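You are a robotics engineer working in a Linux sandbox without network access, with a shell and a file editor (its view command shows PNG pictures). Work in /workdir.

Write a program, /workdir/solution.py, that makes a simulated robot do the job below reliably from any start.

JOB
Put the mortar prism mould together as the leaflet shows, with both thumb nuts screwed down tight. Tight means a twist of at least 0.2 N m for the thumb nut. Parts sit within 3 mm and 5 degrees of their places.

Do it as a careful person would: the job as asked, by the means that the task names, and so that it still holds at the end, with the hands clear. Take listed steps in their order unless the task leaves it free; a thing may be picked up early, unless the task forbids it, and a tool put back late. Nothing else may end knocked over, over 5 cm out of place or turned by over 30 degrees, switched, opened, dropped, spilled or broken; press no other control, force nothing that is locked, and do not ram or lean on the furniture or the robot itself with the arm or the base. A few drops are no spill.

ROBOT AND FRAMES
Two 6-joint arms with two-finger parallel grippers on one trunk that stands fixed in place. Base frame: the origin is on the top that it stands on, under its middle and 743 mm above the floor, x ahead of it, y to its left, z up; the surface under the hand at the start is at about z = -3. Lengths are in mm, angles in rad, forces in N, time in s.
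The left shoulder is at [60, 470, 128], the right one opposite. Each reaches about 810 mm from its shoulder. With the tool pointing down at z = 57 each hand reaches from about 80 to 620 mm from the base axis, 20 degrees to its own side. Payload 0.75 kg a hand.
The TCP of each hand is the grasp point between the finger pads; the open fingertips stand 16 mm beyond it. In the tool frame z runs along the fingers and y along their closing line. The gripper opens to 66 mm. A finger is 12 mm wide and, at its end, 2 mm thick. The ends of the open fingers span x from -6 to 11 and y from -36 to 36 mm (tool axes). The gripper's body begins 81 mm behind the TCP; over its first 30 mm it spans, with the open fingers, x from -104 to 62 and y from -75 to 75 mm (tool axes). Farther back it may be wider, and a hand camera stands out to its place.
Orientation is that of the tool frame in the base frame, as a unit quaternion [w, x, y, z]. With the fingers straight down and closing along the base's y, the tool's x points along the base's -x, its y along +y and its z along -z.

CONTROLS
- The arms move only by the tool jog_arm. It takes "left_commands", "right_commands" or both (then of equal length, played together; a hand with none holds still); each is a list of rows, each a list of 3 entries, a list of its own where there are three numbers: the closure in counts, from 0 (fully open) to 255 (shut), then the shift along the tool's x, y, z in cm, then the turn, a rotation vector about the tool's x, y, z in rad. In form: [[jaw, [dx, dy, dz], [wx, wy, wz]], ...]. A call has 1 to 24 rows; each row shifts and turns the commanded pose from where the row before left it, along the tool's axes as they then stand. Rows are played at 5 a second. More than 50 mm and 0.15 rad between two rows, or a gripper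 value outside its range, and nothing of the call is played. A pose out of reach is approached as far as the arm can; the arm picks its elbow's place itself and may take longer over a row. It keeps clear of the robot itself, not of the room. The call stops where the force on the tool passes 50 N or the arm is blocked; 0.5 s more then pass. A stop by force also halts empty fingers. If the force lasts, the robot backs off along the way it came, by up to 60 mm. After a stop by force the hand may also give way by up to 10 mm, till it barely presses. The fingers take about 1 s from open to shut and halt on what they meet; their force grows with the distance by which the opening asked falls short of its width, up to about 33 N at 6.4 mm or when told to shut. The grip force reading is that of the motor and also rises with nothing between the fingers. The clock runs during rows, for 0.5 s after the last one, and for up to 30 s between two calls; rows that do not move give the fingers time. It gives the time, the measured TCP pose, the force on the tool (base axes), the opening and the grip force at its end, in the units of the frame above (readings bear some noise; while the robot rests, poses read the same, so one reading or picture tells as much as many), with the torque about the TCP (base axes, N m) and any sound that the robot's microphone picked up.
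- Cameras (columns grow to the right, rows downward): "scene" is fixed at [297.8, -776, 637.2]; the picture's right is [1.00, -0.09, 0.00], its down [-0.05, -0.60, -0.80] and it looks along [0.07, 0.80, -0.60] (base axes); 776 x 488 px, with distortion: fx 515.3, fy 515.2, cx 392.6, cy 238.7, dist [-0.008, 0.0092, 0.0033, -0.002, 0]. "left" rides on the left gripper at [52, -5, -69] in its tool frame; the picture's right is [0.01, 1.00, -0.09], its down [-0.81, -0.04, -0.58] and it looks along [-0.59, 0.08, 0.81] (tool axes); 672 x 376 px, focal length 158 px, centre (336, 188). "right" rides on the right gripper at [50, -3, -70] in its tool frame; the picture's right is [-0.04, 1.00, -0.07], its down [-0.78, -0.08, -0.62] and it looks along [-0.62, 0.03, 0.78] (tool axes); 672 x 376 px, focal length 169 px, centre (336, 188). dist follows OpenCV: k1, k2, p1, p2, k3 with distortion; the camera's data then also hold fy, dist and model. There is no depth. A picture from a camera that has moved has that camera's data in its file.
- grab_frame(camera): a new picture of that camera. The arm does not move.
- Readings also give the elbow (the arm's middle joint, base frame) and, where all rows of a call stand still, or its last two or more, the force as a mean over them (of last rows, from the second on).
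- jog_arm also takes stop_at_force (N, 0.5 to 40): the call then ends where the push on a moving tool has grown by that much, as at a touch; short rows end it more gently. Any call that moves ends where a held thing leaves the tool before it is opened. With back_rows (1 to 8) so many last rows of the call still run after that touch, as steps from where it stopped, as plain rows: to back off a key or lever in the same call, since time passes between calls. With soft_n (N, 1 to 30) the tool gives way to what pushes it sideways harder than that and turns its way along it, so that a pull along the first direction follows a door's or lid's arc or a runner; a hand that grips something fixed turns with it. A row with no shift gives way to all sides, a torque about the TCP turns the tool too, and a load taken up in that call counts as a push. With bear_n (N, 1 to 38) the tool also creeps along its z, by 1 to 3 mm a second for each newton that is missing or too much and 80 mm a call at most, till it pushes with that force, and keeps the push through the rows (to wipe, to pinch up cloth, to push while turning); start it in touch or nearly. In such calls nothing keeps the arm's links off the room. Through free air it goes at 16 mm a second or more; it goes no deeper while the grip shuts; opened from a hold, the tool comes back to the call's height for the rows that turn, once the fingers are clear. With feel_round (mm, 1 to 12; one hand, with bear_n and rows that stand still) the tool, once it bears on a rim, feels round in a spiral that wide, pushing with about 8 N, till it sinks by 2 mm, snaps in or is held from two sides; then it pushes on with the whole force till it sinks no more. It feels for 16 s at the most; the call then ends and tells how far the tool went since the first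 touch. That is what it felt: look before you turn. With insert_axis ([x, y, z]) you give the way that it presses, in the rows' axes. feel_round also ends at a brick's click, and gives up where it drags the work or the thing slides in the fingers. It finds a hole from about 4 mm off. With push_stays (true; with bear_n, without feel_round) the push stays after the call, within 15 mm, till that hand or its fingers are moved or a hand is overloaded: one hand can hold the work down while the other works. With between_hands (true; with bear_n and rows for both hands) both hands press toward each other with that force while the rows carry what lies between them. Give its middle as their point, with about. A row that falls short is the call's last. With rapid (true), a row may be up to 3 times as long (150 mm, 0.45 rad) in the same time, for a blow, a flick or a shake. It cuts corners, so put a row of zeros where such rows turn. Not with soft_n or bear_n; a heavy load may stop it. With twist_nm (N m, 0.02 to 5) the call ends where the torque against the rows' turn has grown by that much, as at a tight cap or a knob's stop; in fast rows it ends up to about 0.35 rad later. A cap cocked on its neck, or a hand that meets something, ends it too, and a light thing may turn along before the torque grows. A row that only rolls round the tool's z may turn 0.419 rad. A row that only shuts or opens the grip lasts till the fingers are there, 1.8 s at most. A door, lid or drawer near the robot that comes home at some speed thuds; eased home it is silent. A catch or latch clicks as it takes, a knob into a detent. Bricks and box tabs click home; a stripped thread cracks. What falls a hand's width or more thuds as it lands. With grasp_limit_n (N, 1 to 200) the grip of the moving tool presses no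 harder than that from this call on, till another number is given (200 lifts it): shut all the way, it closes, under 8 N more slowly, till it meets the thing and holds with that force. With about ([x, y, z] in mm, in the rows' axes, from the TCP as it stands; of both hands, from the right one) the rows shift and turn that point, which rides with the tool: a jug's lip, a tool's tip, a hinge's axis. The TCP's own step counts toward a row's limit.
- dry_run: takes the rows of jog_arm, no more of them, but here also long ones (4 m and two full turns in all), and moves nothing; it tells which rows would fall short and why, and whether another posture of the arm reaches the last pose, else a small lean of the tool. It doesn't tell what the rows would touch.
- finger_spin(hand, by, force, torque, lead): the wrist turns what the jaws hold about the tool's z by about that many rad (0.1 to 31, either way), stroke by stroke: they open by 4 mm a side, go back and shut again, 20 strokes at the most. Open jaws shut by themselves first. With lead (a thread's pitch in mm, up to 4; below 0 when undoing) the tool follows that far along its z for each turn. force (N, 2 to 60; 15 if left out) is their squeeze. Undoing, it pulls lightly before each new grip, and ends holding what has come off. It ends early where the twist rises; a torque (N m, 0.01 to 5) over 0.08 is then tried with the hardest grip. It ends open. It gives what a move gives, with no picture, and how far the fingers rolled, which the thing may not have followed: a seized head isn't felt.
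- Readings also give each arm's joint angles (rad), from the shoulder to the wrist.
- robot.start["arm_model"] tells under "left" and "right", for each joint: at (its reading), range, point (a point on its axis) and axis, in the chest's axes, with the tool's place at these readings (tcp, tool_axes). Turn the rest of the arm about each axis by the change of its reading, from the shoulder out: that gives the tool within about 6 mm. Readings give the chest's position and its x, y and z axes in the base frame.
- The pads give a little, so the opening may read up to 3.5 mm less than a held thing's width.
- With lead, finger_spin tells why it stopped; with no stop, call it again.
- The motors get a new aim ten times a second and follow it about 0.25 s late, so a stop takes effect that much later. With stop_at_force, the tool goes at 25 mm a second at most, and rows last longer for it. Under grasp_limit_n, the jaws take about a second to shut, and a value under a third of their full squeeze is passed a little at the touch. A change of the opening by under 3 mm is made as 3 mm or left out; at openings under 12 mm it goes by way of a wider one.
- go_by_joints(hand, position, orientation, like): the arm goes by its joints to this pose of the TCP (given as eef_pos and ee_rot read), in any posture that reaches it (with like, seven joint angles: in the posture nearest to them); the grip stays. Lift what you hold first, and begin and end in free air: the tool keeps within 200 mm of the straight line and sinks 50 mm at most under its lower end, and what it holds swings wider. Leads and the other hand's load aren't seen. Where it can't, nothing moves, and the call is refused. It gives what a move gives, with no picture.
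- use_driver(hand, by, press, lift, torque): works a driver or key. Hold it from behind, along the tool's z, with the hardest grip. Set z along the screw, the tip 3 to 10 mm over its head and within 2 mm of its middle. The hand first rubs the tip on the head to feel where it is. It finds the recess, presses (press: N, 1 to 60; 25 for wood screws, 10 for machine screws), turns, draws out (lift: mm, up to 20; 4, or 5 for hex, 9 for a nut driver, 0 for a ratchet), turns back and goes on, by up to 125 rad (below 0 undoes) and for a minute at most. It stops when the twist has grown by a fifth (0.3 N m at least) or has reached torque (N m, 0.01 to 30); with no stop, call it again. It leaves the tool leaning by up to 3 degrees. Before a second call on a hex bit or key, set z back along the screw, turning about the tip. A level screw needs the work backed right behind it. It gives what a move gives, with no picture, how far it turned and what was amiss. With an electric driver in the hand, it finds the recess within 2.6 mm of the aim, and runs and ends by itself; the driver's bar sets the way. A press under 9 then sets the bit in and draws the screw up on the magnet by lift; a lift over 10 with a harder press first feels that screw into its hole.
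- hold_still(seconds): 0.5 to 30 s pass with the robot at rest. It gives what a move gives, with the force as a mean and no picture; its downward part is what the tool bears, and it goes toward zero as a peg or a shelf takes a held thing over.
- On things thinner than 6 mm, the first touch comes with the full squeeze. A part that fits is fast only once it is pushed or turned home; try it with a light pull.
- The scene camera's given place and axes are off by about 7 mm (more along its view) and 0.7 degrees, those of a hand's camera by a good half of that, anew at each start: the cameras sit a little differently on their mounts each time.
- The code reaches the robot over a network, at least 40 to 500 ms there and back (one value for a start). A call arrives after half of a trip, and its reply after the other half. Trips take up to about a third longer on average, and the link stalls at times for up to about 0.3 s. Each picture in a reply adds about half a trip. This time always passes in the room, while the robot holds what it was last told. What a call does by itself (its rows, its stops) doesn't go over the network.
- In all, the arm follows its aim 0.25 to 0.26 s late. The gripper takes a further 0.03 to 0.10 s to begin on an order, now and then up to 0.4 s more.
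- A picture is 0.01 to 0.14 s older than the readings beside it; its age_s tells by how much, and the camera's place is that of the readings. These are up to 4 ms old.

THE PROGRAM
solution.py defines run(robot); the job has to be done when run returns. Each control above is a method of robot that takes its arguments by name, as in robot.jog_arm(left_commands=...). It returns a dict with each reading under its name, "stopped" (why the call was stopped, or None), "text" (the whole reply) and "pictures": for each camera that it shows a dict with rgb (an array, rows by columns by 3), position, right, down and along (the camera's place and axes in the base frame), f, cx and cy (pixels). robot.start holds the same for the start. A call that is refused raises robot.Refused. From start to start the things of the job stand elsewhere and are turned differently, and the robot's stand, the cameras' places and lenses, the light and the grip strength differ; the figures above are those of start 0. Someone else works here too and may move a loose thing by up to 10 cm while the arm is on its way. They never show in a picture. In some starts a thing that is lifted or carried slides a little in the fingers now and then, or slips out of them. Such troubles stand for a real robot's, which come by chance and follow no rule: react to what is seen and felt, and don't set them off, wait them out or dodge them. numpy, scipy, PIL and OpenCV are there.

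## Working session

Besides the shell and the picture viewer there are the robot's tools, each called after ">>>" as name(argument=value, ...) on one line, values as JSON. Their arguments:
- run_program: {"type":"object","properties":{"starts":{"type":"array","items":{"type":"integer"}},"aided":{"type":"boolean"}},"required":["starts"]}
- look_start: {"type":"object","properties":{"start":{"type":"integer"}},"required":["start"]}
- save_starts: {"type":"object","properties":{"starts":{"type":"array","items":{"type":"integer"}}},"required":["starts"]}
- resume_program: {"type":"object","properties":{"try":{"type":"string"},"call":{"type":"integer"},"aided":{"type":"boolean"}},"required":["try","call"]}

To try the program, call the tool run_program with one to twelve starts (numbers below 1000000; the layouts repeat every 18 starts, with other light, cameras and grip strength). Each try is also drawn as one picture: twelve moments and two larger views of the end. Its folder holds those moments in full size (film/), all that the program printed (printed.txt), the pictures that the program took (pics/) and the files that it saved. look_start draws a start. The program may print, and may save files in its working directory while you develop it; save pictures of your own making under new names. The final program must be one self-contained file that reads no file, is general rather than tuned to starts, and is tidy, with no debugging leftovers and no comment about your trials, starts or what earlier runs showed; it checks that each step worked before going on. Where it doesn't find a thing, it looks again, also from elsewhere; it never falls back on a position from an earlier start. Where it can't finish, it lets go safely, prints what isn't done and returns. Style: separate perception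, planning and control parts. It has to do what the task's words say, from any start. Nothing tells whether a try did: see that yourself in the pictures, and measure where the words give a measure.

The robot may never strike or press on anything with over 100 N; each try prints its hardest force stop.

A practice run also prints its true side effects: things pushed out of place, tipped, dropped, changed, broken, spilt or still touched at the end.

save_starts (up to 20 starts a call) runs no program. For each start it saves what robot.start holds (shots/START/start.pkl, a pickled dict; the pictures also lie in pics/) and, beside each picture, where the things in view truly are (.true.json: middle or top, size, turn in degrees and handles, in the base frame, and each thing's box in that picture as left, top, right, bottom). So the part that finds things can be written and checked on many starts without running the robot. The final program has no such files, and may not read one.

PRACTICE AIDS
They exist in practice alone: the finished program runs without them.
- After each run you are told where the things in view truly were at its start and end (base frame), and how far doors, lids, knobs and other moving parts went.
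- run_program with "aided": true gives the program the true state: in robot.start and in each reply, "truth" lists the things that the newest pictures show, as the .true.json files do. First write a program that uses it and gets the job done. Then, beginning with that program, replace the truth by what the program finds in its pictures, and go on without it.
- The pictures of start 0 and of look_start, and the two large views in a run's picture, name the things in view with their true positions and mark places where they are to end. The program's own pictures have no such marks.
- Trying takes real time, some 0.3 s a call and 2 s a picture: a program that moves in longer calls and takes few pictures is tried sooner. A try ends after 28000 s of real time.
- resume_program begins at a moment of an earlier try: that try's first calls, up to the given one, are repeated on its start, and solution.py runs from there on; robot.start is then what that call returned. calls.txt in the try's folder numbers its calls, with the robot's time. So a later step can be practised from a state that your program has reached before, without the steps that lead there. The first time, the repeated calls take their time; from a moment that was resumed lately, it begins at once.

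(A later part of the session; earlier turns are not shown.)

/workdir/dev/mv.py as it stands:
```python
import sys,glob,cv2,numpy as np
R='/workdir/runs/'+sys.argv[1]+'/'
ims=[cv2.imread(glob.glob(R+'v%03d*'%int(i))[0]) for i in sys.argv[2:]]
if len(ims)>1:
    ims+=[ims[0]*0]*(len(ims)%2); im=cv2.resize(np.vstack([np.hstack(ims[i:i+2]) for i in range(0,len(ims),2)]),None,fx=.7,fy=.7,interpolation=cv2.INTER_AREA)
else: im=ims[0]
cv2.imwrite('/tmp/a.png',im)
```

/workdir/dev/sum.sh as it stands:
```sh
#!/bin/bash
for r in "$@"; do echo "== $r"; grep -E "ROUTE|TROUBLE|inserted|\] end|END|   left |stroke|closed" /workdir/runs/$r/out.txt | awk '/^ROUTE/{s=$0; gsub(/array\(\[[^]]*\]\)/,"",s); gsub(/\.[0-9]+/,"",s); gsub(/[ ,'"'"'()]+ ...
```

```bash
cd /workdir/dev; for r in ../runs/03[01]_*/; do awk '/^ROUTE/{n=$2} /\] pick/{if(n=="divider") printf "%s ",$3}' $r/out.txt; done | tr ' ' '\n' | sort -n | awk '{a[NR]=$1} END{for(i=1;i<=25;i++) printf "%s ",a[i]; print "... median",a[int(NR/2)],NR}'; for r in ../runs/03[01]_*/; do awk '/^ROUTE/{n=$2} /\] pick/{if(n=="end") printf "%s ",$3}' $r/out.txt; done | tr ' ' '\n' | sort -n | awk '{a[NR]=$1} END{for(i=1;i<=15;i++) printf "%s ",a[i]; print "... median",a[int(NR/2)],NR}'; sed -n 1,76p src/35_search.py
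```

```text
0.46 0.51 0.52 0.56 0.58 0.59 0.60 0.60 0.61 0.61 0.62 0.63 0.64 0.65 0.66 0.66 0.66 0.66 0.66 0.66 0.66 0.67 0.67 0.67 0.67 ... median 0.77 192
0.03 0.06 0.24 0.26 0.27 0.36 0.39 0.50 0.50 0.55 0.56 0.64 0.65 0.72 0.74 ... median 0.85 105

def straight_lines(views, end_heights, lengths, region):
    """The pictures' straight edges, but for those of known parts, as lines in the room, best first.

    Each gets that pair of heights for its ends which the other pictures bear out best.
    """
    lines = []
    for view in views:
        ends = view.at_height(view.strange_segments()[:, None], np.array(end_heights))
        middle = ends[:, len(end_heights) // 2]
        length = np.linalg.norm(middle[:, 0] - middle[:, 1], axis=1)
        ends = ends[(lengths[0] < length) & (length < lengths[1]) & region(middle.mean(1))]
        support = np.zeros(ends.shape[:2])
        for other in views:
            first, last = np.moveaxis(other.pixels(ends), 2, 0)
            support += other.support(np.linspace(first, last, 10)[1:-1], normals_of(last - first)).mean(0)
        lines += [(marks.max() * norm(np.subtract(*pairs[marks.argmax()])), pairs[marks.argmax()])
                  for marks, pairs in zip(support, ends)]
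    return [line for _, line in sorted(lines, key=lambda entry: -entry[0])]


def poses_on_lines(shape, size, lines, rolls):
    """The poses that lay one of a shape's ridges on one of the lines, end on end, rolled about it."""
    on_lines = [along(*line[::way]) for line in lines for way in (1, -1)]
    on_ridges = [turn(x=way * roll) @ inverse(along(*size * np.array(ridge[::way])))
                 for ridge in shape.ridges for way in (1, -1) for roll in rolls]
    return (np.reshape(on_lines, (-1, 1, 4, 4)) @ np.array(on_ridges)).reshape(-1, 4, 4)


def rough_marks(views, shape, size, poses):
    """For many poses at once, how well the pictures bear out a steel shape's edges."""
    samples = shape.samples[shape.samples[:, 6] > 0.3][::3]
    points, ahead = (size * (samples[:, :3] + step * samples[:, 3:6]) @ poses[:, :3, :3].transpose(0, 2, 1)
                     + poses[:, None, :3, 3] for step in (0, 1))
    marks = np.zeros(len(poses))
    for view in views:
        pixels = view.pixels(points)
        marks += view.support(pixels, normals_of(view.pixels(ahead) - pixels)).clip(0) @ samples[:, 6]
    return marks


def brass_spots(views, height, region, count):
    """The places at this height that are brassier than nearly all round them, best first."""
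    grid = np.insert(np.mgrid[0:720:4.0, -660:660:4.0].transpose(1, 2, 0), 2, height, -1)
    ring = [(round(7 * math.cos(angle)), round(7 * math.sin(angle))) for angle in np.arange(8) * math.pi / 4]
    total, weight = np.zeros(grid.shape[:2]), np.full(grid.shape[:2], 0.5)
    for view in views:
        pixels = view.pixels(grid)
        brass = cv2.blur(view.lookup(view.brass, pixels).clip(np.median(view.brass[view.clear])), (3, 3))
        around = np.sort([np.roll(brass, step, (0, 1)) for step in ring], 0)[-3]
        seen = np.abs(view.lookup(view.steel, pixels)) * (250 / np.linalg.norm(grid - view.tool()[:3, 3], axis=2).clip(200)) ** 3
        total += seen * (brass - around)
        weight += seen
    contrast = total / weight * region(grid)
    peaks = np.argwhere((contrast == cv2.dilate(contrast, np.ones((9, 9), np.uint8))) & (contrast > 0))
    return [grid[tuple(peak)] for peak in sorted(peaks, key=lambda peak: -contrast[tuple(peak)])[:count]]


def nut_marks(views, size, poses):
    """For many poses at once, how well the pictures bear out a nut's brass flanks and ends."""
    heights = np.array([2, 10, 17, 24, 31, 40, 44, 49])[:, None]
    radii = np.array([FLANGE_RADIUS] + [SHAFT_RADIUS] * 4 + [HEAD_RADIUS] * 3)[:, None]
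    axis, mouth, marks = poses[:, None, :3, 2], poses[:, None, :3, 3], np.zeros(len(poses))
    for view in views:
        aside = np.cross(axis, mouth - inverse(view.frames()[0])[:3, 3])
        aside /= np.linalg.norm(aside, axis=2, keepdims=True)
        mark = 0
        for offset, outward in ((heights * axis + radii * aside, aside), (heights * axis - radii * aside, -aside),
                                (NUT_TOP * axis, axis), (0 * axis, -axis)):
            pixels = view.pixels(mouth + size * offset)
            normals = view.pixels(mouth + size * offset + outward) - pixels
            mark += view.support(pixels, normals / (np.linalg.norm(normals, axis=2, keepdims=True) + 1e-9), True).sum(1)
        marks += mark.clip(0) ** 2           # one clear view counts for more than many vague ones
    return marks
```

```bash
cd /workdir/dev; for r in ../runs/03[01]_*/; do awk -v r=$(basename $r) '/^ROUTE/{n=$2; k=$4} /\] pick/{if(n=="end" && $3<0.7) print r,k,$0} /\] pick/{if(n=="divider" && $3<0.6) print r,"div",$0}' $r/out.txt; done | cut -c1-150
```

```text
030_start102 div   [085] pick 0.58 [-0.2 -2.3 -0.0 | -0.04 0.04 0.45] [0.2 -0.1 -0.0 | -0.13 0.07 -0.17]
031_start109 div   [105] pick 0.52 [-7.5 1.1 -0.1 | 0.02 0.04 -0.09] [0.7 0.0 -0.3 | -0.11 0.19 -0.05]
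031_start111 59   [005] pick 0.03 [4.6 8.9 0.2 | -0.01 -0.01 -0.19] [-0.1 -0.8 1.4 | 0.14 0.11 0.07]
031_start114 75   [008] pick 0.50 [-0.6 -0.2 -0.4 | 0.08 2.58 0.09] [-0.0 0.0 -0.9 | 0.16 0.01 0.00]
031_start114 75   [009] pick 0.36 [-0.7 0.0 -0.9 | -0.66 2.86 -0.06] [0.0 0.2 -2.1 | 0.12 -0.01 0.00]
031_start114 113   [018] pick 0.50 [-0.3 -1.5 0.1 | 0.16 1.84 -0.20] [-0.1 -0.0 0.1 | 0.10 -0.01 -0.01]
031_start114 113   [019] pick 0.56 [-0.1 -6.8 -0.6 | 0.52 2.78 0.89] [-0.6 0.1 -1.3 | 0.14 -0.05 -0.00]
031_start114 140   [024] pick 0.39 [1.1 -9.8 -0.0 | -0.78 1.96 0.64] [-0.9 0.1 -0.3 | 0.10 -0.17 -0.01]
031_start114 156   [029] pick 0.27 [0.6 1.8 -0.3 | -0.20 0.40 0.83] [0.2 0.3 -0.5 | -0.01 0.01 0.01]
031_start114 173   [034] pick 0.26 [0.2 -0.9 -0.2 | -0.17 0.83 1.05] [-0.0 0.1 -0.3 | 0.02 -0.03 0.02]
031_start114 229   [048] pick 0.55 [-4.8 2.6 2.6 | 3.16 0.09 0.34] [-0.6 1.5 3.6 | -0.47 -0.11 -0.02]
031_start114 252   [053] pick 0.64 [0.4 2.6 3.6 | 5.61 2.04 -0.96] [-0.0 2.6 7.0 | 0.08 -0.10 0.05]
031_start114 252   [054] pick 0.65 [-11.0 0.9 3.1 | 4.28 -0.33 0.37] [-1.1 1.9 5.2 | -0.13 -0.24 0.02]
031_start115 147   [017] pick 0.24 [-3.3 1.5 0.4 | 0.01 0.07 1.18] [0.5 -0.3 3.6 | 0.26 0.00 -0.03]
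031_start117 43   [001] pick 0.06 [3.6 -1.8 -0.0 | 0.04 -0.02 1.43] [0.4 0.2 -0.4 | 0.38 0.23 0.07]
031_start117 div   [133] pick 0.56 [1.4 1.8 -0.1 | 0.04 0.03 0.13] [-0.3 0.2 -1.0 | 0.19 0.05 0.30]
031_start120 div   [088] pick 0.51 [-0.7 1.2 0.0 | -0.03 -0.00 -0.34] [0.1 0.1 0.2 | 0.21 0.06 0.14]
031_start120 div   [124] pick 0.46 [-0.6 1.3 0.0 | -0.00 -0.03 -0.41] [0.2 0.1 0.0 | 0.32 -0.06 0.22]
031_start120 div   [130] pick 0.59 [0.0 0.5 0.0 | -0.07 0.04 -0.34] [0.0 0.0 0.2 | 0.31 0.19 0.10]
```

```bash
cd /workdir/dev; grep -n "def is_in" -B8 -A14 src/*.py | cut -d- -f3- | cut -c1-160; grep -n "STUD_TOP\|NUT_TOP\b" src/00_head.py src/10_shapes.py src/50_plan.py src/20_model.py | cut -c1-170; for r in ../runs/03[01]_*/; do ./sum.sh $(basename $r) | grep -oE "in[0-9.]+ S" | tr -d 'inS' | tr '\n' ' '; grep $(basename $r) /tmp/b1.txt | awk '{print $3}'; done | sort -k3
```

```text
    return [Place(base, turn(z=yaw) @ shift(STUD_X * base.size, 0, height * base.size), (STUD_TOP + 1.7 - height) * base.size)
            for yaw in (0, math.pi)]


def height_over(part, place):
    return part.middle()[2] - carry(place_pose(place), part.size * part.shape.middle)[2]


src/20_model.py:227:def is_in(part, seat):
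    """Whether a part sits in a seat. A nut need only have the stud in its bore."""
    relative = inverse(place_pose(seat)) @ part.matrix()
    if part.name == NUT:
        return norm(relative[:2, 3]) < 3.5 and relative[2, 3] < 10 * part.size and lean(part.pose()) < 12 * DEG
    stray = part.size * part.shape.distance(carry(relative, part.shape.samples[:, :3]) / part.size).max()
    return stray < 4.5                       # what misses its pins or grooves is further off


src/10_shapes.py:83:STUD_X, STUD_TOP, PIN_Y = 111.9, 18.3, 24.1
src/10_shapes.py:88:NUT_TOP, HEAD_BOTTOM, FLANGE_TOP = 51.5, 37.5, 4.0
src/10_shapes.py:101:        shape.cylinders.append((x, 0, 3, 0, STUD_TOP))
src/10_shapes.py:102:        shape.circle(x, 0, STUD_TOP, 3, 12)
src/10_shapes.py:152:    shape = Shape((0, 0, NUT_TOP / 2), brass=True)
src/10_shapes.py:155:                                       (HEAD_RADIUS, HEAD_BOTTOM, NUT_TOP, 6)):
src/50_plan.py:27:    head = shift(z=size * (NUT_TOP + HEAD_BOTTOM) / 2)
src/50_plan.py:229:        top = carry(nut.matrix(), (0, 0, NUT_TOP))
src/20_model.py:219:    return [Place(base, turn(z=yaw) @ shift(STUD_X * base.size, 0, height * base.size), (STUD_TOP + 1.7 - height) * base.size)
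s0.953
6.2  5.6  s0.929
5.8  4.8  s0.930
6.5  6.9  s0.950
7.5  6.4  s0.950
8.3  7.1  s0.950
6.7  6.7  s0.951
6.6  6.9  s0.964
7.4  6.5  s0.985
6.4  6.6  s0.995
6.6  6.6  s0.995
8.9  7.5  s1.012
7.0  8.2  s1.032
6.8  7.6  s1.035
6.8  6.9  s1.036
9.6  8.8  s1.040
7.1  7.8  s1.048
6.6  6.0  s1.050
10.5  9.3  s1.074
```

```bash
cd /workdir/dev; awk '/^ROUTE thumb nut 265/{f=1} /^ROUTE thumb nut 378/{f=0} f' ../runs/031_start117/out.txt | grep -v -E "review|swung|nudge" | cut -c1-150 | head -70;  awk '/^ROUTE thumb nut 466/{f=1} /^ROUTE thumb nut 687/{f=0} f' ../runs/031_start117/out.txt | grep -E "height" | tr '\n' ' '
```

```text
ROUTE thumb nut 265 [111.58 -70.58  19.97] [('right', 0, array([ 297., -216.,   12.]))]
  [038] pick 0.76 [0.4 -2.9 -0.0 | 0.02 0.01 0.00] [-0.3 0.0 -0.2 | 0.02 0.01 0.00]
  [039] pick 0.71 [-0.1 -2.5 -0.1 | -0.08 -0.03 0.00] [-0.2 -0.0 -1.0 | -0.13 -0.17 -0.01]
   closed 28.1 29.003828110481642 [-0.1 -0.2 1.1 | -0.20 -0.28 0.04]
  [040] load 0.72 [-0.4 -0.0 0.8 | -0.06 1.59 0.02] 28.1
SAVED 283 t=594 real 691
DELIVER thumb nut 283 [('right', 0, array([ 297., -216.,   12.]))]
  [041] load 0.71 [-0.3 -0.2 -0.1 | 0.23 -0.33 -0.01] 28.1
  [042] bearings 0.84 [-0.1 -1.0 0.0 | 0.00 0.00 -0.07] [-0.6 -0.0 0.2 | 0.02 -0.02 -0.01]
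  [043] load 0.75 [1.2 0.4 1.9 | -0.41 1.74 -0.03] 28.1
  [044] bearings 0.82 [0.0 -0.5 0.0 | -0.00 0.00 0.00] [-0.3 0.0 0.3 | 0.04 0.02 -0.00]
     ins h 23.8 behind 0.0
     ins h 19.5 behind 0.0
     ins h 18.8 behind 0.0
     ins h 18.1 behind 0.0
     ins h 17.4 behind 1.3
     ins h 13.8 behind 0.0
     ins h 11.0 behind 0.0
     ins h 10.9 behind 3.4
   inserted 10.8
   left 0.78 [-0.3 0.1 -0.0 | 0.04 -0.02 -0.00] 
SAVED 306 t=624 real 720
ROUTE thumb nut 306 [ 296.46 -216.66   50.34] [('right', 0, array([ 296., -217.,   12.]))]
  [045] pick 0.78 [-0.2 -0.0 -0.0 | 0.07 -0.03 0.00] [0.0 -0.0 -0.2 | -0.22 -0.10 0.00]
  [046] pick 0.78 [-0.8 0.3 -0.1 | 0.04 -0.12 0.01] [0.1 0.0 -1.0 | -0.10 -0.32 -0.00]
   closed 28.1 29.003828110481642 [0.5 0.8 0.1 | 0.28 -0.13 0.20]
  [047] load 0.63 [1.4 0.2 -0.5 | -0.34 1.30 0.03] 28.1
SAVED 322 t=650 real 749
DELIVER thumb nut 322 [('right', 0, array([ 296., -217.,   12.]))]
  [048] load 0.74 [0.2 -0.2 -0.5 | 0.28 -0.18 -0.01] 28.1
  [049] bearings 0.83 [-0.1 -0.1 0.0 | -0.00 -0.00 -0.02] [-0.0 -0.0 0.2 | -0.01 -0.01 0.00]
  [050] load 0.72 [0.1 -0.1 0.2 | 0.15 0.44 -0.00] 28.1
  [051] bearings 0.83 [-0.0 -0.1 0.0 | -0.00 0.00 0.03] [-0.0 0.0 0.2 | 0.03 0.03 0.00]
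     ins h 25.0 behind 0.0
     ins h 22.9 behind 0.8
     ins h 20.2 behind 0.0
     ins h 18.8 behind 0.0
     ins h 18.5 behind 0.0
     ins h 18.0 behind 1.5
     ins h 17.7 behind 1.0
     ins h 15.5 behind 0.7
     ins h 13.7 behind 0.9
     ins h 11.5 behind 0.5
     ins h 11.5 behind 4.0
     ins h 11.3 behind 6.9
     ins h 11.2 behind 5.0
     ins h 11.2 behind 5.0
     ins h 11.1 behind 5.0
   inserted 11.0
   left 0.80 [0.1 0.6 -0.0 | 0.03 -0.01 0.00] 
SAVED 352 t=696 real 798
ROUTE thumb nut 352 [ 296.83 -217.32   50.51] [('right', 0, array([ 296., -217.,   12.]))]
  [052] pick 0.78 [-0.7 -0.3 -0.0 | 0.01 0.00 0.00] [0.1 -0.0 -0.3 | -0.03 0.01 0.00]
  [053] pick 0.77 [-1.5 -0.3 -0.1 | -0.01 -0.13 0.01] [0.1 -0.0 -1.3 | -0.02 -0.29 -0.01]
   closed 28.1 29.003828110481642 [0.4 -0.2 0.9 | -0.14 0.08 -0.06]
   #368 jog_arm stopped in row 5 (right hand): the held thing left the tool; the commanded pose is now the measured one ['stopped in row 5 (right hand
TROUBLE 368 the right arm was stopped in row 5 (right hand): the held thing left the tool; the commanded pose is now the measured one
   search True ['thumb nut'] 56 [('t', 0.84, [373.0, -229.0, 19.0]), ('t', 0.84, [373.0, -229.0, 19.0]), ('t', 0.83, [373.0, -229.0, 19.0])]
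     new thumb nut [ 372.57 -229.26   19.15] lean 89 novelty 0.94 0.80
  [054] around
  [055] around
  [056] around
  [057] around
SAVED 378 t=750 real 854
     height 10.2       height 9.3       height 8.2       height 7.0       height 5.9       height 4.7       height 3.3       height 2.0       height 0.6  
```

```bash
cd /workdir/dev; awk '/^ROUTE divider 1116/{f=1} f' ../runs/031_start117/out.txt | grep -v -E "swung|ins h|nudge|review (end|thumb|base|mould)" | cut -c1-170 | head -60; ls ../runs/031_start117/ | grep -E "v1(2[5-9]|3[0-9])"
```

```text
ROUTE divider 1116 [222.38 127.57  21.98] [('left', (0, -10), array([128., -29.,  -8.])), ('right', (0, 10), array([334., -96.,   6.]))]
  [132] pick 0.76 [1.4 1.1 -0.1 | 0.04 -0.01 0.42] [-0.2 0.1 -0.6 | -0.12 -0.06 0.02]
  [133] pick 0.56 [1.4 1.8 -0.1 | 0.04 0.03 0.13] [-0.3 0.2 -1.0 | 0.19 0.05 0.30]
   closed 10.5 10.419893802654514 [0.4 -0.5 -0.6 | 0.27 -0.24 0.15]
   #1135 jog_arm stopped in row 5 (left hand): the held thing left the tool; the commanded pose is now the measured one ['stopped in row 5 (left hand): the held thing lef
TROUBLE 1135 the left arm was stopped in row 5 (left hand): the held thing left the tool; the commanded pose is now the measured one
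     review divider 0 [226.8  -86.17  27.81] 0.86 [-0.1 -0.1 -0.0 | -0.29 -0.01 -0.06]
     review divider None [225.25 228.52  20.52] 0.90 [0.3 1.3 -0.2 | -0.11 -0.08 0.12]
     review divider None [221.39 178.1   21.29] 0.92 [0.9 0.7 -0.2 | -0.02 -0.02 0.43]
   search False ['divider'] 11 [('d', 0.26, [310.0, 64.0, 13.0]), ('d', 0.26, [204.0, 220.0, 31.0]), ('d', 0.24, [282.0, 224.0, 30.0])]
   search True ['divider'] 44 [('d', 0.54, [225.0, 144.0, 15.0]), ('d', 0.54, [225.0, 144.0, 15.0]), ('d', 0.53, [225.0, 144.0, 15.0])]
     review divider 0 [226.65 -87.82  27.91] 0.87 [-0.0 -0.1 0.0 | -0.31 -0.01 -0.04]
     review divider None [225.3  228.63  20.41] 0.90 [0.1 0.1 -0.1 | -0.10 -0.09 -0.00]
     review divider None [221.45 178.19  21.13] 0.92 [0.1 0.1 -0.2 | -0.03 -0.02 -0.00]
  [134] around
  [135] around
  [136] around
  [137] around
     review divider 0 [226.77 -87.91  27.77] 0.89 [0.1 0.1 -0.0 | -0.07 0.00 -0.04]
     review divider None [225.68 228.58  20.57] 0.88 [0.4 -0.0 0.2 | -0.11 -0.03 0.02]
     review divider None [221.44 178.28  20.79] 0.90 [-0.0 0.1 -0.3 | -0.02 -0.02 -0.01]
   search False ['divider'] 14 [('d', 0.25, [229.0, 124.0, 16.0]), ('d', 0.23, [220.0, 163.0, 29.0]), ('d', 0.21, [228.0, 132.0, 13.0])]
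   search True ['divider'] 50 [('d', 0.6, [225.0, 144.0, 15.0]), ('d', 0.55, [225.0, 144.0, 15.0]), ('d', 0.42, [300.0, 286.0, -5.0])]
     new divider [225.38 144.39  15.43] lean 93 novelty 0.96 0.60
     review divider 0 [226.82 -88.13  27.7 ] 0.89 [0.2 0.1 -0.0 | -0.03 0.00 -0.02]
     review divider None [225.66 228.87  20.45] 0.88 [-0.0 0.3 -0.1 | -0.11 -0.07 -0.02]
     review divider None [221.46 178.48  20.36] 0.90 [0.0 0.2 -0.4 | 0.00 -0.04 -0.02]
     review divider None [225.42 143.4   16.64] 0.72 [0.0 -1.0 1.2 | -0.56 -0.37 -0.12]
  [138] around
  [139] around
  [140] around
  [141] around
SAVED 1161 t=1946 real 2134
ROUTE divider 1161 [225.42 143.4   16.64] [('left', 'edgewise', array([225., 165.,  15.]))]
  [142] pick 0.74 [-1.2 1.1 -1.3 | 1.99 -1.62 -0.27] [-0.7 -0.2 -2.7 | 0.12 -0.06 -0.04]
  [143] pick 0.74 [-1.6 1.6 -1.0 | 2.87 -1.08 -0.04] [-0.6 -0.3 -2.1 | -0.08 -0.10 -0.20]
TROUBLE 1167 the fingers don't get down to the divider
     review divider 0 [226.9  -86.49  27.66] 0.87 [0.2 -0.1 -0.0 | -0.15 0.01 -0.03]
     review divider None [225.16 228.77  20.05] 0.90 [-0.5 -0.1 -0.4 | -0.09 0.04 0.01]
     review divider None [221.72 178.06  20.42] 0.92 [0.3 -0.4 0.1 | -0.01 -0.07 0.04]
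     review divider None [225.29 144.46  16.57] 0.74 [1.5 -0.5 0.9 | 6.13 1.87 0.05]
  [144] around
  [145] around
  [146] around
  [147] around
SAVED 1181 t=2004 real 2168
ROUTE divider 1181 [225.16 228.77  20.05] [('left', (0, 20), array([133., -15.,  -8.])), ('right', (0, 10), array([334., -97.,   6.]))]
  [148] pick 0.82 [0.0 -0.1 0.2 | 0.00 0.00 0.24] [-0.3 0.0 1.4 | 0.02 -0.01 0.01]
  [149] pick 0.73 [-0.3 0.1 0.2 | 0.01 0.00 0.24] [-0.3 -0.0 1.4 | -0.08 0.08 -0.03]
   closed 10.5 10.419893802654514 [0.1 0.3 -0.6 | 0.19 0.00 -0.18]
  [150] end 3.25
  [151] load 0.63 [-1.1 -0.4 3.1 | -0.03 -0.00 0.13] 10.5
SAVED 1201 t=2033 real 2189
DELIVER divider 1201 [('left', (0, 20), array([133., -15.,  -8.])), ('right', (0, 10), array([334., -97.,   6.]))]
  [152] load 0.59 [-0.0 0.5 -0.0 | 0.03 -0.00 -0.42] 10.5
  [153] load 0.60 [-0.0 -0.1 -0.0 | -0.01 -0.00 0.10] 10.5
   inserted -3.4
   left 0.85 [-0.2 -3.3 -0.2 | -0.00 0.01 0.07] 
SAVED 1225 t=2066 real 2213
ROUTE divider 1225 [132.28 -18.01  13.79] [('right', (0, 10), array([334., -97.,   6.]))]
v125_end.jpg
v126_end.jpg
v127_load.jpg
v128_bearings.jpg
v129_end.jpg
v130_end.jpg
v131_bearings.jpg
v132_pick.jpg
v133_pick.jpg
v134_around.jpg
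v135_around.jpg
v136_around.jpg
v137_around.jpg
v138_around.jpg
v139_around.jpg
```

```bash
cd /workdir/dev; python3 mv.py 031_start117 142 143 144 146; awk '/^ROUTE divider 1161/{f=1} /^SAVED 1181/{f=0} f' ../runs/031_start117/out.txt | grep -E "nudge|pick|TROUBLE" | cut -c1-150;  awk '/^ROUTE divider 1286/{f=1} f' ../runs/031_start117/out.txt | grep -E "nudge|pick|TROUBLE" | cut -c1-150
```

```text
  [142] pick 0.74 [-1.2 1.1 -1.3 | 1.99 -1.62 -0.27] [-0.7 -0.2 -2.7 | 0.12 -0.06 -0.04]
       nudge [2.4 7.5 -0.0 | 1.20 0.29 0.41] rise -3.2 stir 0.0 z 64.6 press -3.1 [0.7 0.8 0.6] [ 7.  8.  7. -4.  0.  4.]
  [143] pick 0.74 [-1.6 1.6 -1.0 | 2.87 -1.08 -0.04] [-0.6 -0.3 -2.1 | -0.08 -0.10 -0.20]
       nudge [-1.1 -0.2 -0.0 | -0.09 1.32 0.01] rise -14.0 stir 0.0 z 62.5 press 16.5 [0.3 0.4 0.3] [ 11.  33.  24. -11. -11.  -5.]
TROUBLE 1167 the fingers don't get down to the divider
       nudge [0.0 0.0 0.0 | 0.00 0.00 0.00] rise 5.0 stir 0.0 z 63.0 press -9.8 [0.  0.  0.1] [ 2. -9. -7. -9. -2.  1.]
       nudge [0.0 1.3 0.0 | 0.40 0.02 -0.15] rise 5.0 stir 0.0 z 68.0 press -11.7 [0.  0.4 0.6] [  1. -14.  -6.   0.  -1.   2.]
       nudge [0.3 4.0 0.0 | 1.15 -0.21 -0.40] rise 5.0 stir 0.0 z 74.0 press -12.5 [0.  0.7 0.8] [  2. -14.  -7.  -6.  -2.   9.]
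  [165] pick 0.67 [-1.8 0.5 -0.8 | 2.93 -0.75 -0.35] [0.7 -0.1 -1.4 | -0.14 -0.01 -0.09]
       nudge [-4.3 -3.0 -0.0 | 0.09 0.06 0.31] rise -14.0 stir 0.0 z 89.3 press -2.5 [0.8 0.8 0.2] [ -6.   5.   7. -14.  -1.   0.]
       nudge [-0.8 3.3 -0.0 | 0.31 -0.32 0.84] rise -14.0 stir 0.0 z 75.8 press -2.5 [0.7 0.9 0.6] [-6.  6. 11. -9.  3. -4.]
       nudge [0.9 -4.8 -0.0 | -1.97 -0.85 0.23] rise -11.9 stir 0.0 z 63.0 press -2.0 [0.8 1.  0.8] [-6.  6.  9. -4. -3. -5.]
       nudge [1.3 -4.1 -0.0 | -1.28 -0.79 -0.13] rise -3.6 stir 0.0 z 58.8 press -1.0 [0.8 1.  0.9] [-6.  5.  7. -7. -3. -0.]
  [166] pick 0.69 [-2.2 1.5 -1.5 | 0.42 0.44 -0.12] [1.5 -0.2 -3.1 | 0.18 0.28 0.11]
       nudge [2.5 1.0 -0.0 | -0.82 0.11 0.73] rise -14.0 stir 0.0 z 56.6 press 12.9 [0.3 0.4 0.6] [  8.  17.  20. -11. -18.  -9.]
TROUBLE 1299 the fingers don't get down to the divider
       nudge [0.0 0.0 0.0 | 0.00 0.00 0.00] rise 5.0 stir 0.0 z 57.0 press -7.3 [0. 0. 0.] [ -2. -11.  -4. -12.  -9.   4.]
       nudge [-0.3 0.2 0.0 | 0.36 0.16 -0.52] rise 5.0 stir 0.0 z 60.5 press -10.9 [0.  0.3 0.4] [ -2. -18.  -6. -11.  -5.  13.]
       nudge [0.1 3.1 0.0 | 1.24 0.02 -0.46] rise 5.0 stir 0.0 z 67.3 press -11.6 [0.  0.7 0.7] [ -2. -15.  -7.  -9.  -1.   6.]
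```

View /tmp/a.png

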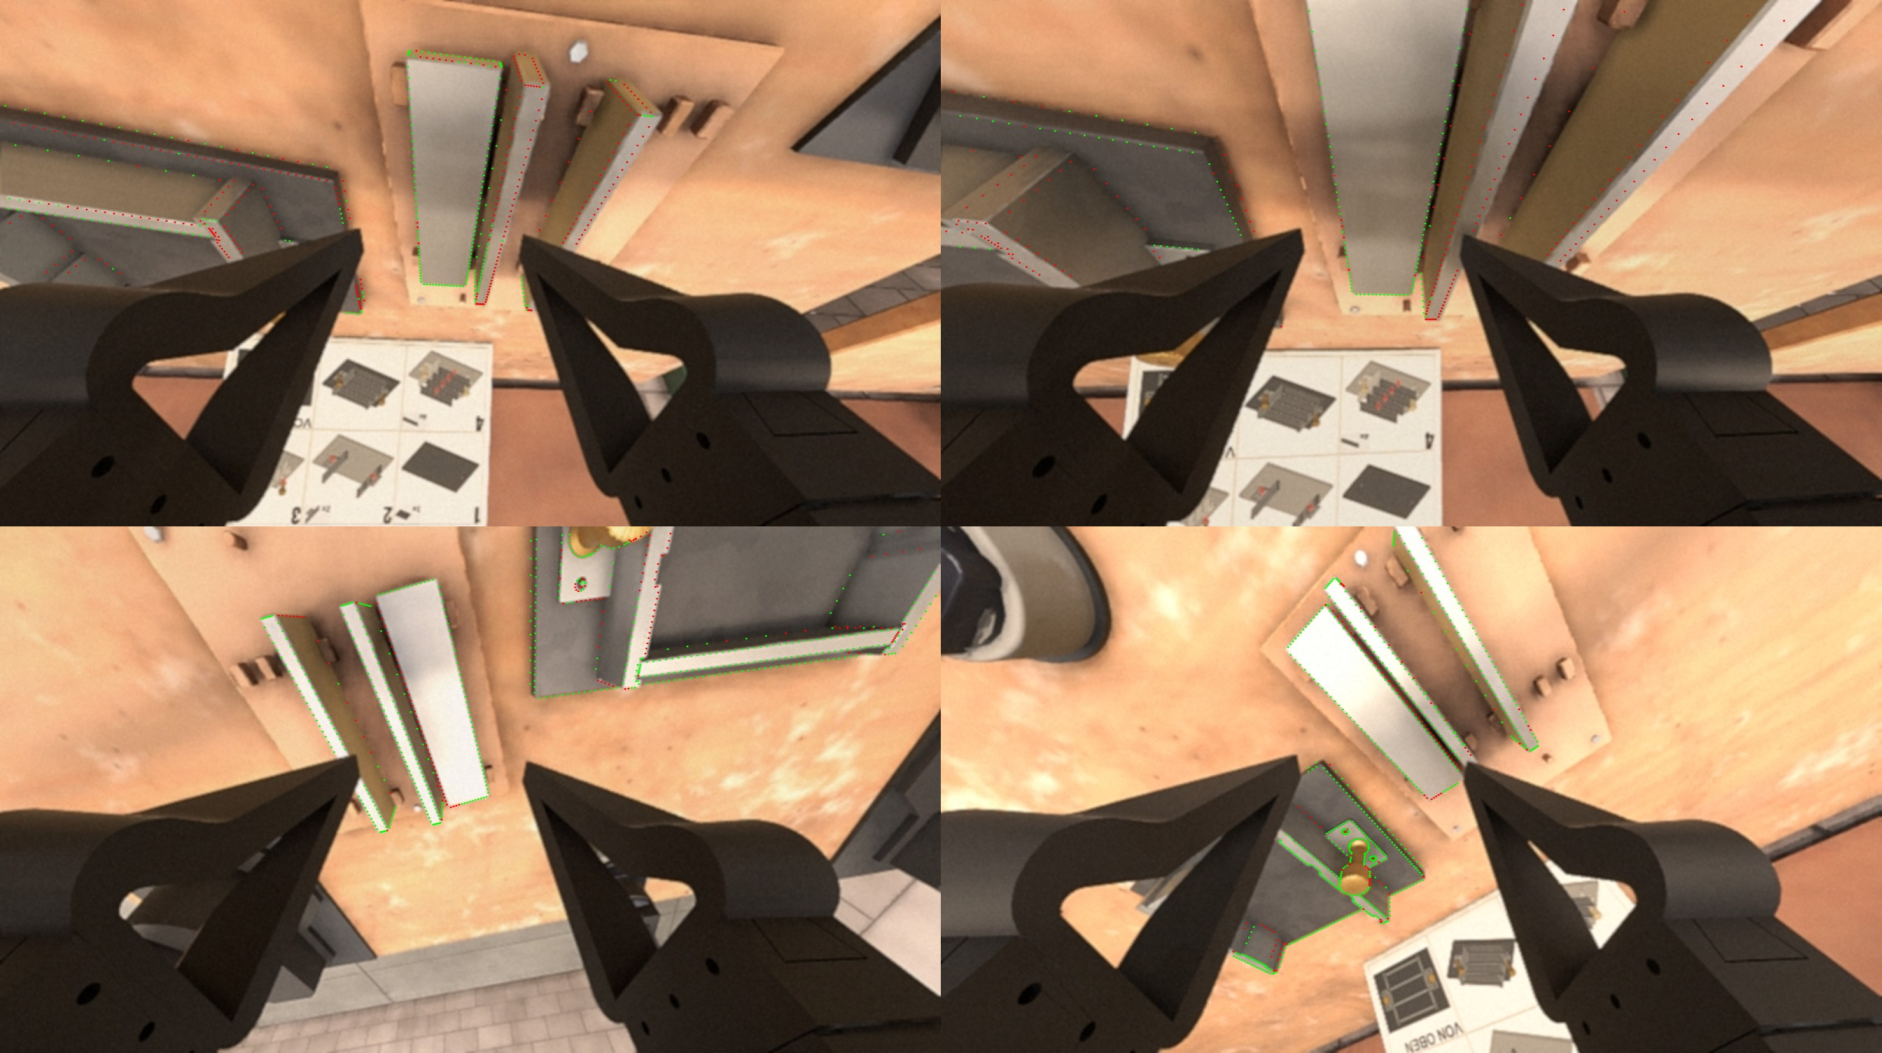

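```bash
cd /workdir/dev; sed -n 85,225p src/50_plan.py
```

```text
            elbow, wrist = model.chain(joints)[2][[2, 4]]
            points.append(np.vstack([carry(model.tool(joints), balls[:, :3]), np.linspace(wrist, elbow, 7)]))
        points = np.vstack(points)
        gaps = [thing.distance(points) for thing in (*self.scene.obstacles(), *others) if thing is not ignored]
        gaps = np.min(gaps + [points[:, 2] - self.scene.bench.height.value], 0)
        return (gaps.reshape(len(postures), -1) - np.r_[balls[:, 3], [45] * 7]).min(1)

    @staticmethod
    def headroom(model, tool):
        """How far the tool can go up."""
        for height in np.arange(HOVER, 0, -10):
            if model.leeway(model.joints_for(before(tool, height))) > 0:
                return height
        return 0.0

    def outlook(self, model, tool, part):
        """This pose of a tool, drawn back till its camera sees both ends of a part."""
        back = shift(*8 * unit(tool[:3, 0] * (1, 1, 0)))
        for _ in range(10):
            seen, joints = carry(inverse(tool @ model.mount()), part.outline()), model.joints_for(back @ tool)
            if ((-seen[:, 1] / seen[:, 2]).max() < 0.75 * model.half_view or model.leeway(joints) < 0
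                    or self.room(model, [joints], hand_balls(approach_opening(part)))[0] < 15):
                break
            tool = back @ tool
        return tool

    def drawn_in(self, model, tool, load):
        """This pose of a tool, drawn toward the shoulder till that can lift the load, as far as the way is free."""
        inward = shift(*10 * unit((model.shoulder - tool[:3, 3]) * (1, 1, 0)))
        points = carry(tool, load.outline()) + 3 * UP
        while model.burden(model.joints_for(tool), load.weight) > 0.2:
            points = carry(inward, points)
            if min(thing.distance(points).min() for thing in self.scene.obstacles()) < 2:
                break
            tool = inward @ tool
        return tool

    def holds(self, part, place, manner=None, others=()):
        """The best hold of each hand and kind on a part at this place: {(side, kind): (cost, grasp)}."""
        where, balls, best = place_pose(place), hand_balls(approach_opening(part, manner)), {}
        choices = edge_grasps(part) if manner == EDGEWISE else grasps(part, where)
        choices = [(kind, grasp, dislike) for kind, grasp, dislike in choices if (where @ grasp)[2, 2] < -0.4]
        if part.name == NUT and place.entry:
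            choices = [(tilt, grasp, 1.5 * math.sqrt(abs(tilt))) for tilt, grasp, _ in choices if abs(tilt) < 30]
        for side, model in self.models.items():
            found, postures = [], []
            for kind, grasp, dislike in choices:
                if norm(carry(where @ grasp, (0, 0, -model.lengths[2])) - model.shoulder) > sum(model.lengths[:2]) + 20:
                    continue
                path = [model.joints_for(before(where @ grasp, z)) for z in (0, max(LOW_HOVER, place.entry + 20))]
                leeway = min(model.leeway(joints) for joints in path)
                if leeway > 0.02:
                    strain = 3 * math.exp(model.burden(path[0], part.weight) / 0.7)
                    found.append((kind, grasp, dislike + strain + 7 * math.exp(-leeway / 0.15)))
                    postures += path
            gaps = self.room(model, postures, balls, part, others).reshape(-1, 2).min(1) if found else []
            for (kind, grasp, cost), gap in zip(found, gaps):
                cost += 2 * math.exp(-gap / 3)
                if gap > -7 and cost < best.get((side, kind), (math.inf,))[0]:
                    best[side, kind] = cost, grasp
        return best

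    def easiest(self, part, place, manner=None):
        """The best hold on a part at this place, as a route of one move."""
        routes = [(cost, [Move(*key, part, grasp, place)]) for key, (cost, grasp) in self.holds(part, place, manner).items()]
        return min(routes, key=lambda route: route[0], default=(math.inf, []))

    def is_free(self, part, place):
        """Whether a part has room at a place."""
        points = carry(place_pose(place), part.size * part.shape.samples[::3, :3])
        return all(thing.distance(points).min() > (3 if place.entry else 38 if thing.name == RACK else 22)
                   for thing in self.scene.obstacles() if thing not in (part, place.parent) and not (place.entry and (thing.fitted or thing.name not in KIT)))

    def rests(self, part, count):
        """Free places to set a part down, so as to take it anew or with the other hand."""
        scene, random = self.scene, np.random.default_rng(self.variation)
        attitudes = [np.eye(4)] + [scene.lying(NUT)] * (part.name == NUT)
        places = [Place(scene.base, shift(x, y), 0) for x in (-25, 25) for y in (-55, 0, 55) if part.name == NUT]
        for _ in range(60 * count):
            x, y, yaw = random.uniform(110, 480), random.normal(0, 150), random.uniform(0, 2 * math.pi)
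            places.append(Place(scene.bench, shift(x, y) @ turn(z=yaw) @ attitudes[len(places) % len(attitudes)], 0))
        return list(itertools.islice(filter(partial(self.is_free, part), places), count))

    def route(self, part, first_holds, goals, direct=True):
        """The cheapest way from one of the first holds to one of the goals: its cost and its moves."""
        places = [None] + [goal for goal in goals if self.is_free(part, goal)]
        holds, count = [first_holds] + [self.holds(part, place) for place in places[1:]], len(places) - 1
        cost, moves = self.cheapest(part, places, holds, count, direct)
        if cost > 2 * MOVE_COST + 2 and holds[0] and any(holds[1:]):
            rests = self.rests(part, 40)
            cost, moves = self.cheapest(part, places + rests, holds + [self.holds(part, r) for r in rests], count, direct)
        return cost, moves

    def way_out(self, part):
        """How to draw a part into the open: a hand, its pose with shut fingertips on the part, and the shift."""
        things = [thing for thing in self.scene.obstacles() if thing not in (part, part.parent)]
        tips, found = part.middle() + UP * (14 + 50 - part.distance([part.middle() + 50 * UP])[0]), []

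        def gaps(way):
            """The room round the shifted part's outline and round its middle."""
            return np.min([[thing.distance(carry(way, points)).min() for points in (part.outline(), [part.middle()])]
                           for thing in things], 0)

        for yaw in heading(part.pose()[:, 2]) + np.arange(16) * math.pi / 8:
            for length in range(30, 271, 30):
                way = turn(z=yaw) @ shift(length) @ turn(z=-yaw)
                if (gaps(way) < gaps(np.eye(4)).clip(None, (4, 22)) - 6).any() or not on_bench(carry(way, part.outline())).all():
                    break
                gain = min(gaps(way)[1], 55) - length / 20
                for (side, model), half, tilt in itertools.product(self.models.items(), (0, math.pi), (0, 0.5)):
                    tool = shift(*tips) @ down(yaw + half) @ shift(z=14) @ turn(y=tilt) @ shift(z=-14)
                    postures = [model.joints_for(where) for where in (before(tool, LOW_HOVER), tool, way @ tool)]
                    leeway = min(map(model.leeway, postures))
                    if leeway > 0.05 and self.room(model, postures, hand_balls(0), part).min() > -3:
                        found.append((gain + 5 * min(leeway, 0.6) - tilt, side, tool, way))
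        if not found:
            raise Trouble(f"no hand can get at the {part.name}")
        return max(found, key=lambda entry: entry[0])[1:]

    def meeting(self, model, part):
        """A posture in which an arm holds out its load so that the other can take it by its wall, and that one's move."""
        scene, random, found = self.scene, np.random.default_rng(self.variation), []
        opening = grip_width(part, EDGEWISE) + 8
        for x, y, z, yaw, roll, tilt in random.uniform((220, -70, 110, 0, 0.7, -0.7), (440, 70, 240, 6.3, 0.9, 0.7), (1500, 6)):
            tool = shift(x, y, z) @ down(yaw) @ turn(x=roll * np.sign(part.pose()[1, 2])).T @ turn(y=tilt)
            joints, where = model.joints_for(tool), tool @ part.pose()
            leeway = min(model.leeway(joints), model.leeway(model.joints_for(tool @ shift(z=-LOW_HOVER))))
            if where[1, 2] * np.sign(model.shoulder[1]) > -0.5 or leeway < 0.1 or len(found) > 150:
                continue
            if self.room(model, [joints], np.vstack([hand_balls(opening), (0, 0, 0, 90)]))[0] > 10:
                place = Place(scene.bench, inverse(scene.bench.pose()) @ where, 0)
                found += [(cost + 7 * math.exp(-leeway / 0.15) + z / 100, joints, Move(side, kind, part, grasp, None))
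                          for (side, kind), (cost, grasp) in self.holds(part, place, None, [scene.hand(tool, opening)]).items()
                          if side != model.side]
        if not found:
            raise Trouble("the hands can't meet")
        return min(found, key=lambda entry: entry[0])[1:]

    def stroke(self, model, nut):
        """The tool's attitude at the start of a stroke that turns a nut, and the wrist's roll at its start and end.
```

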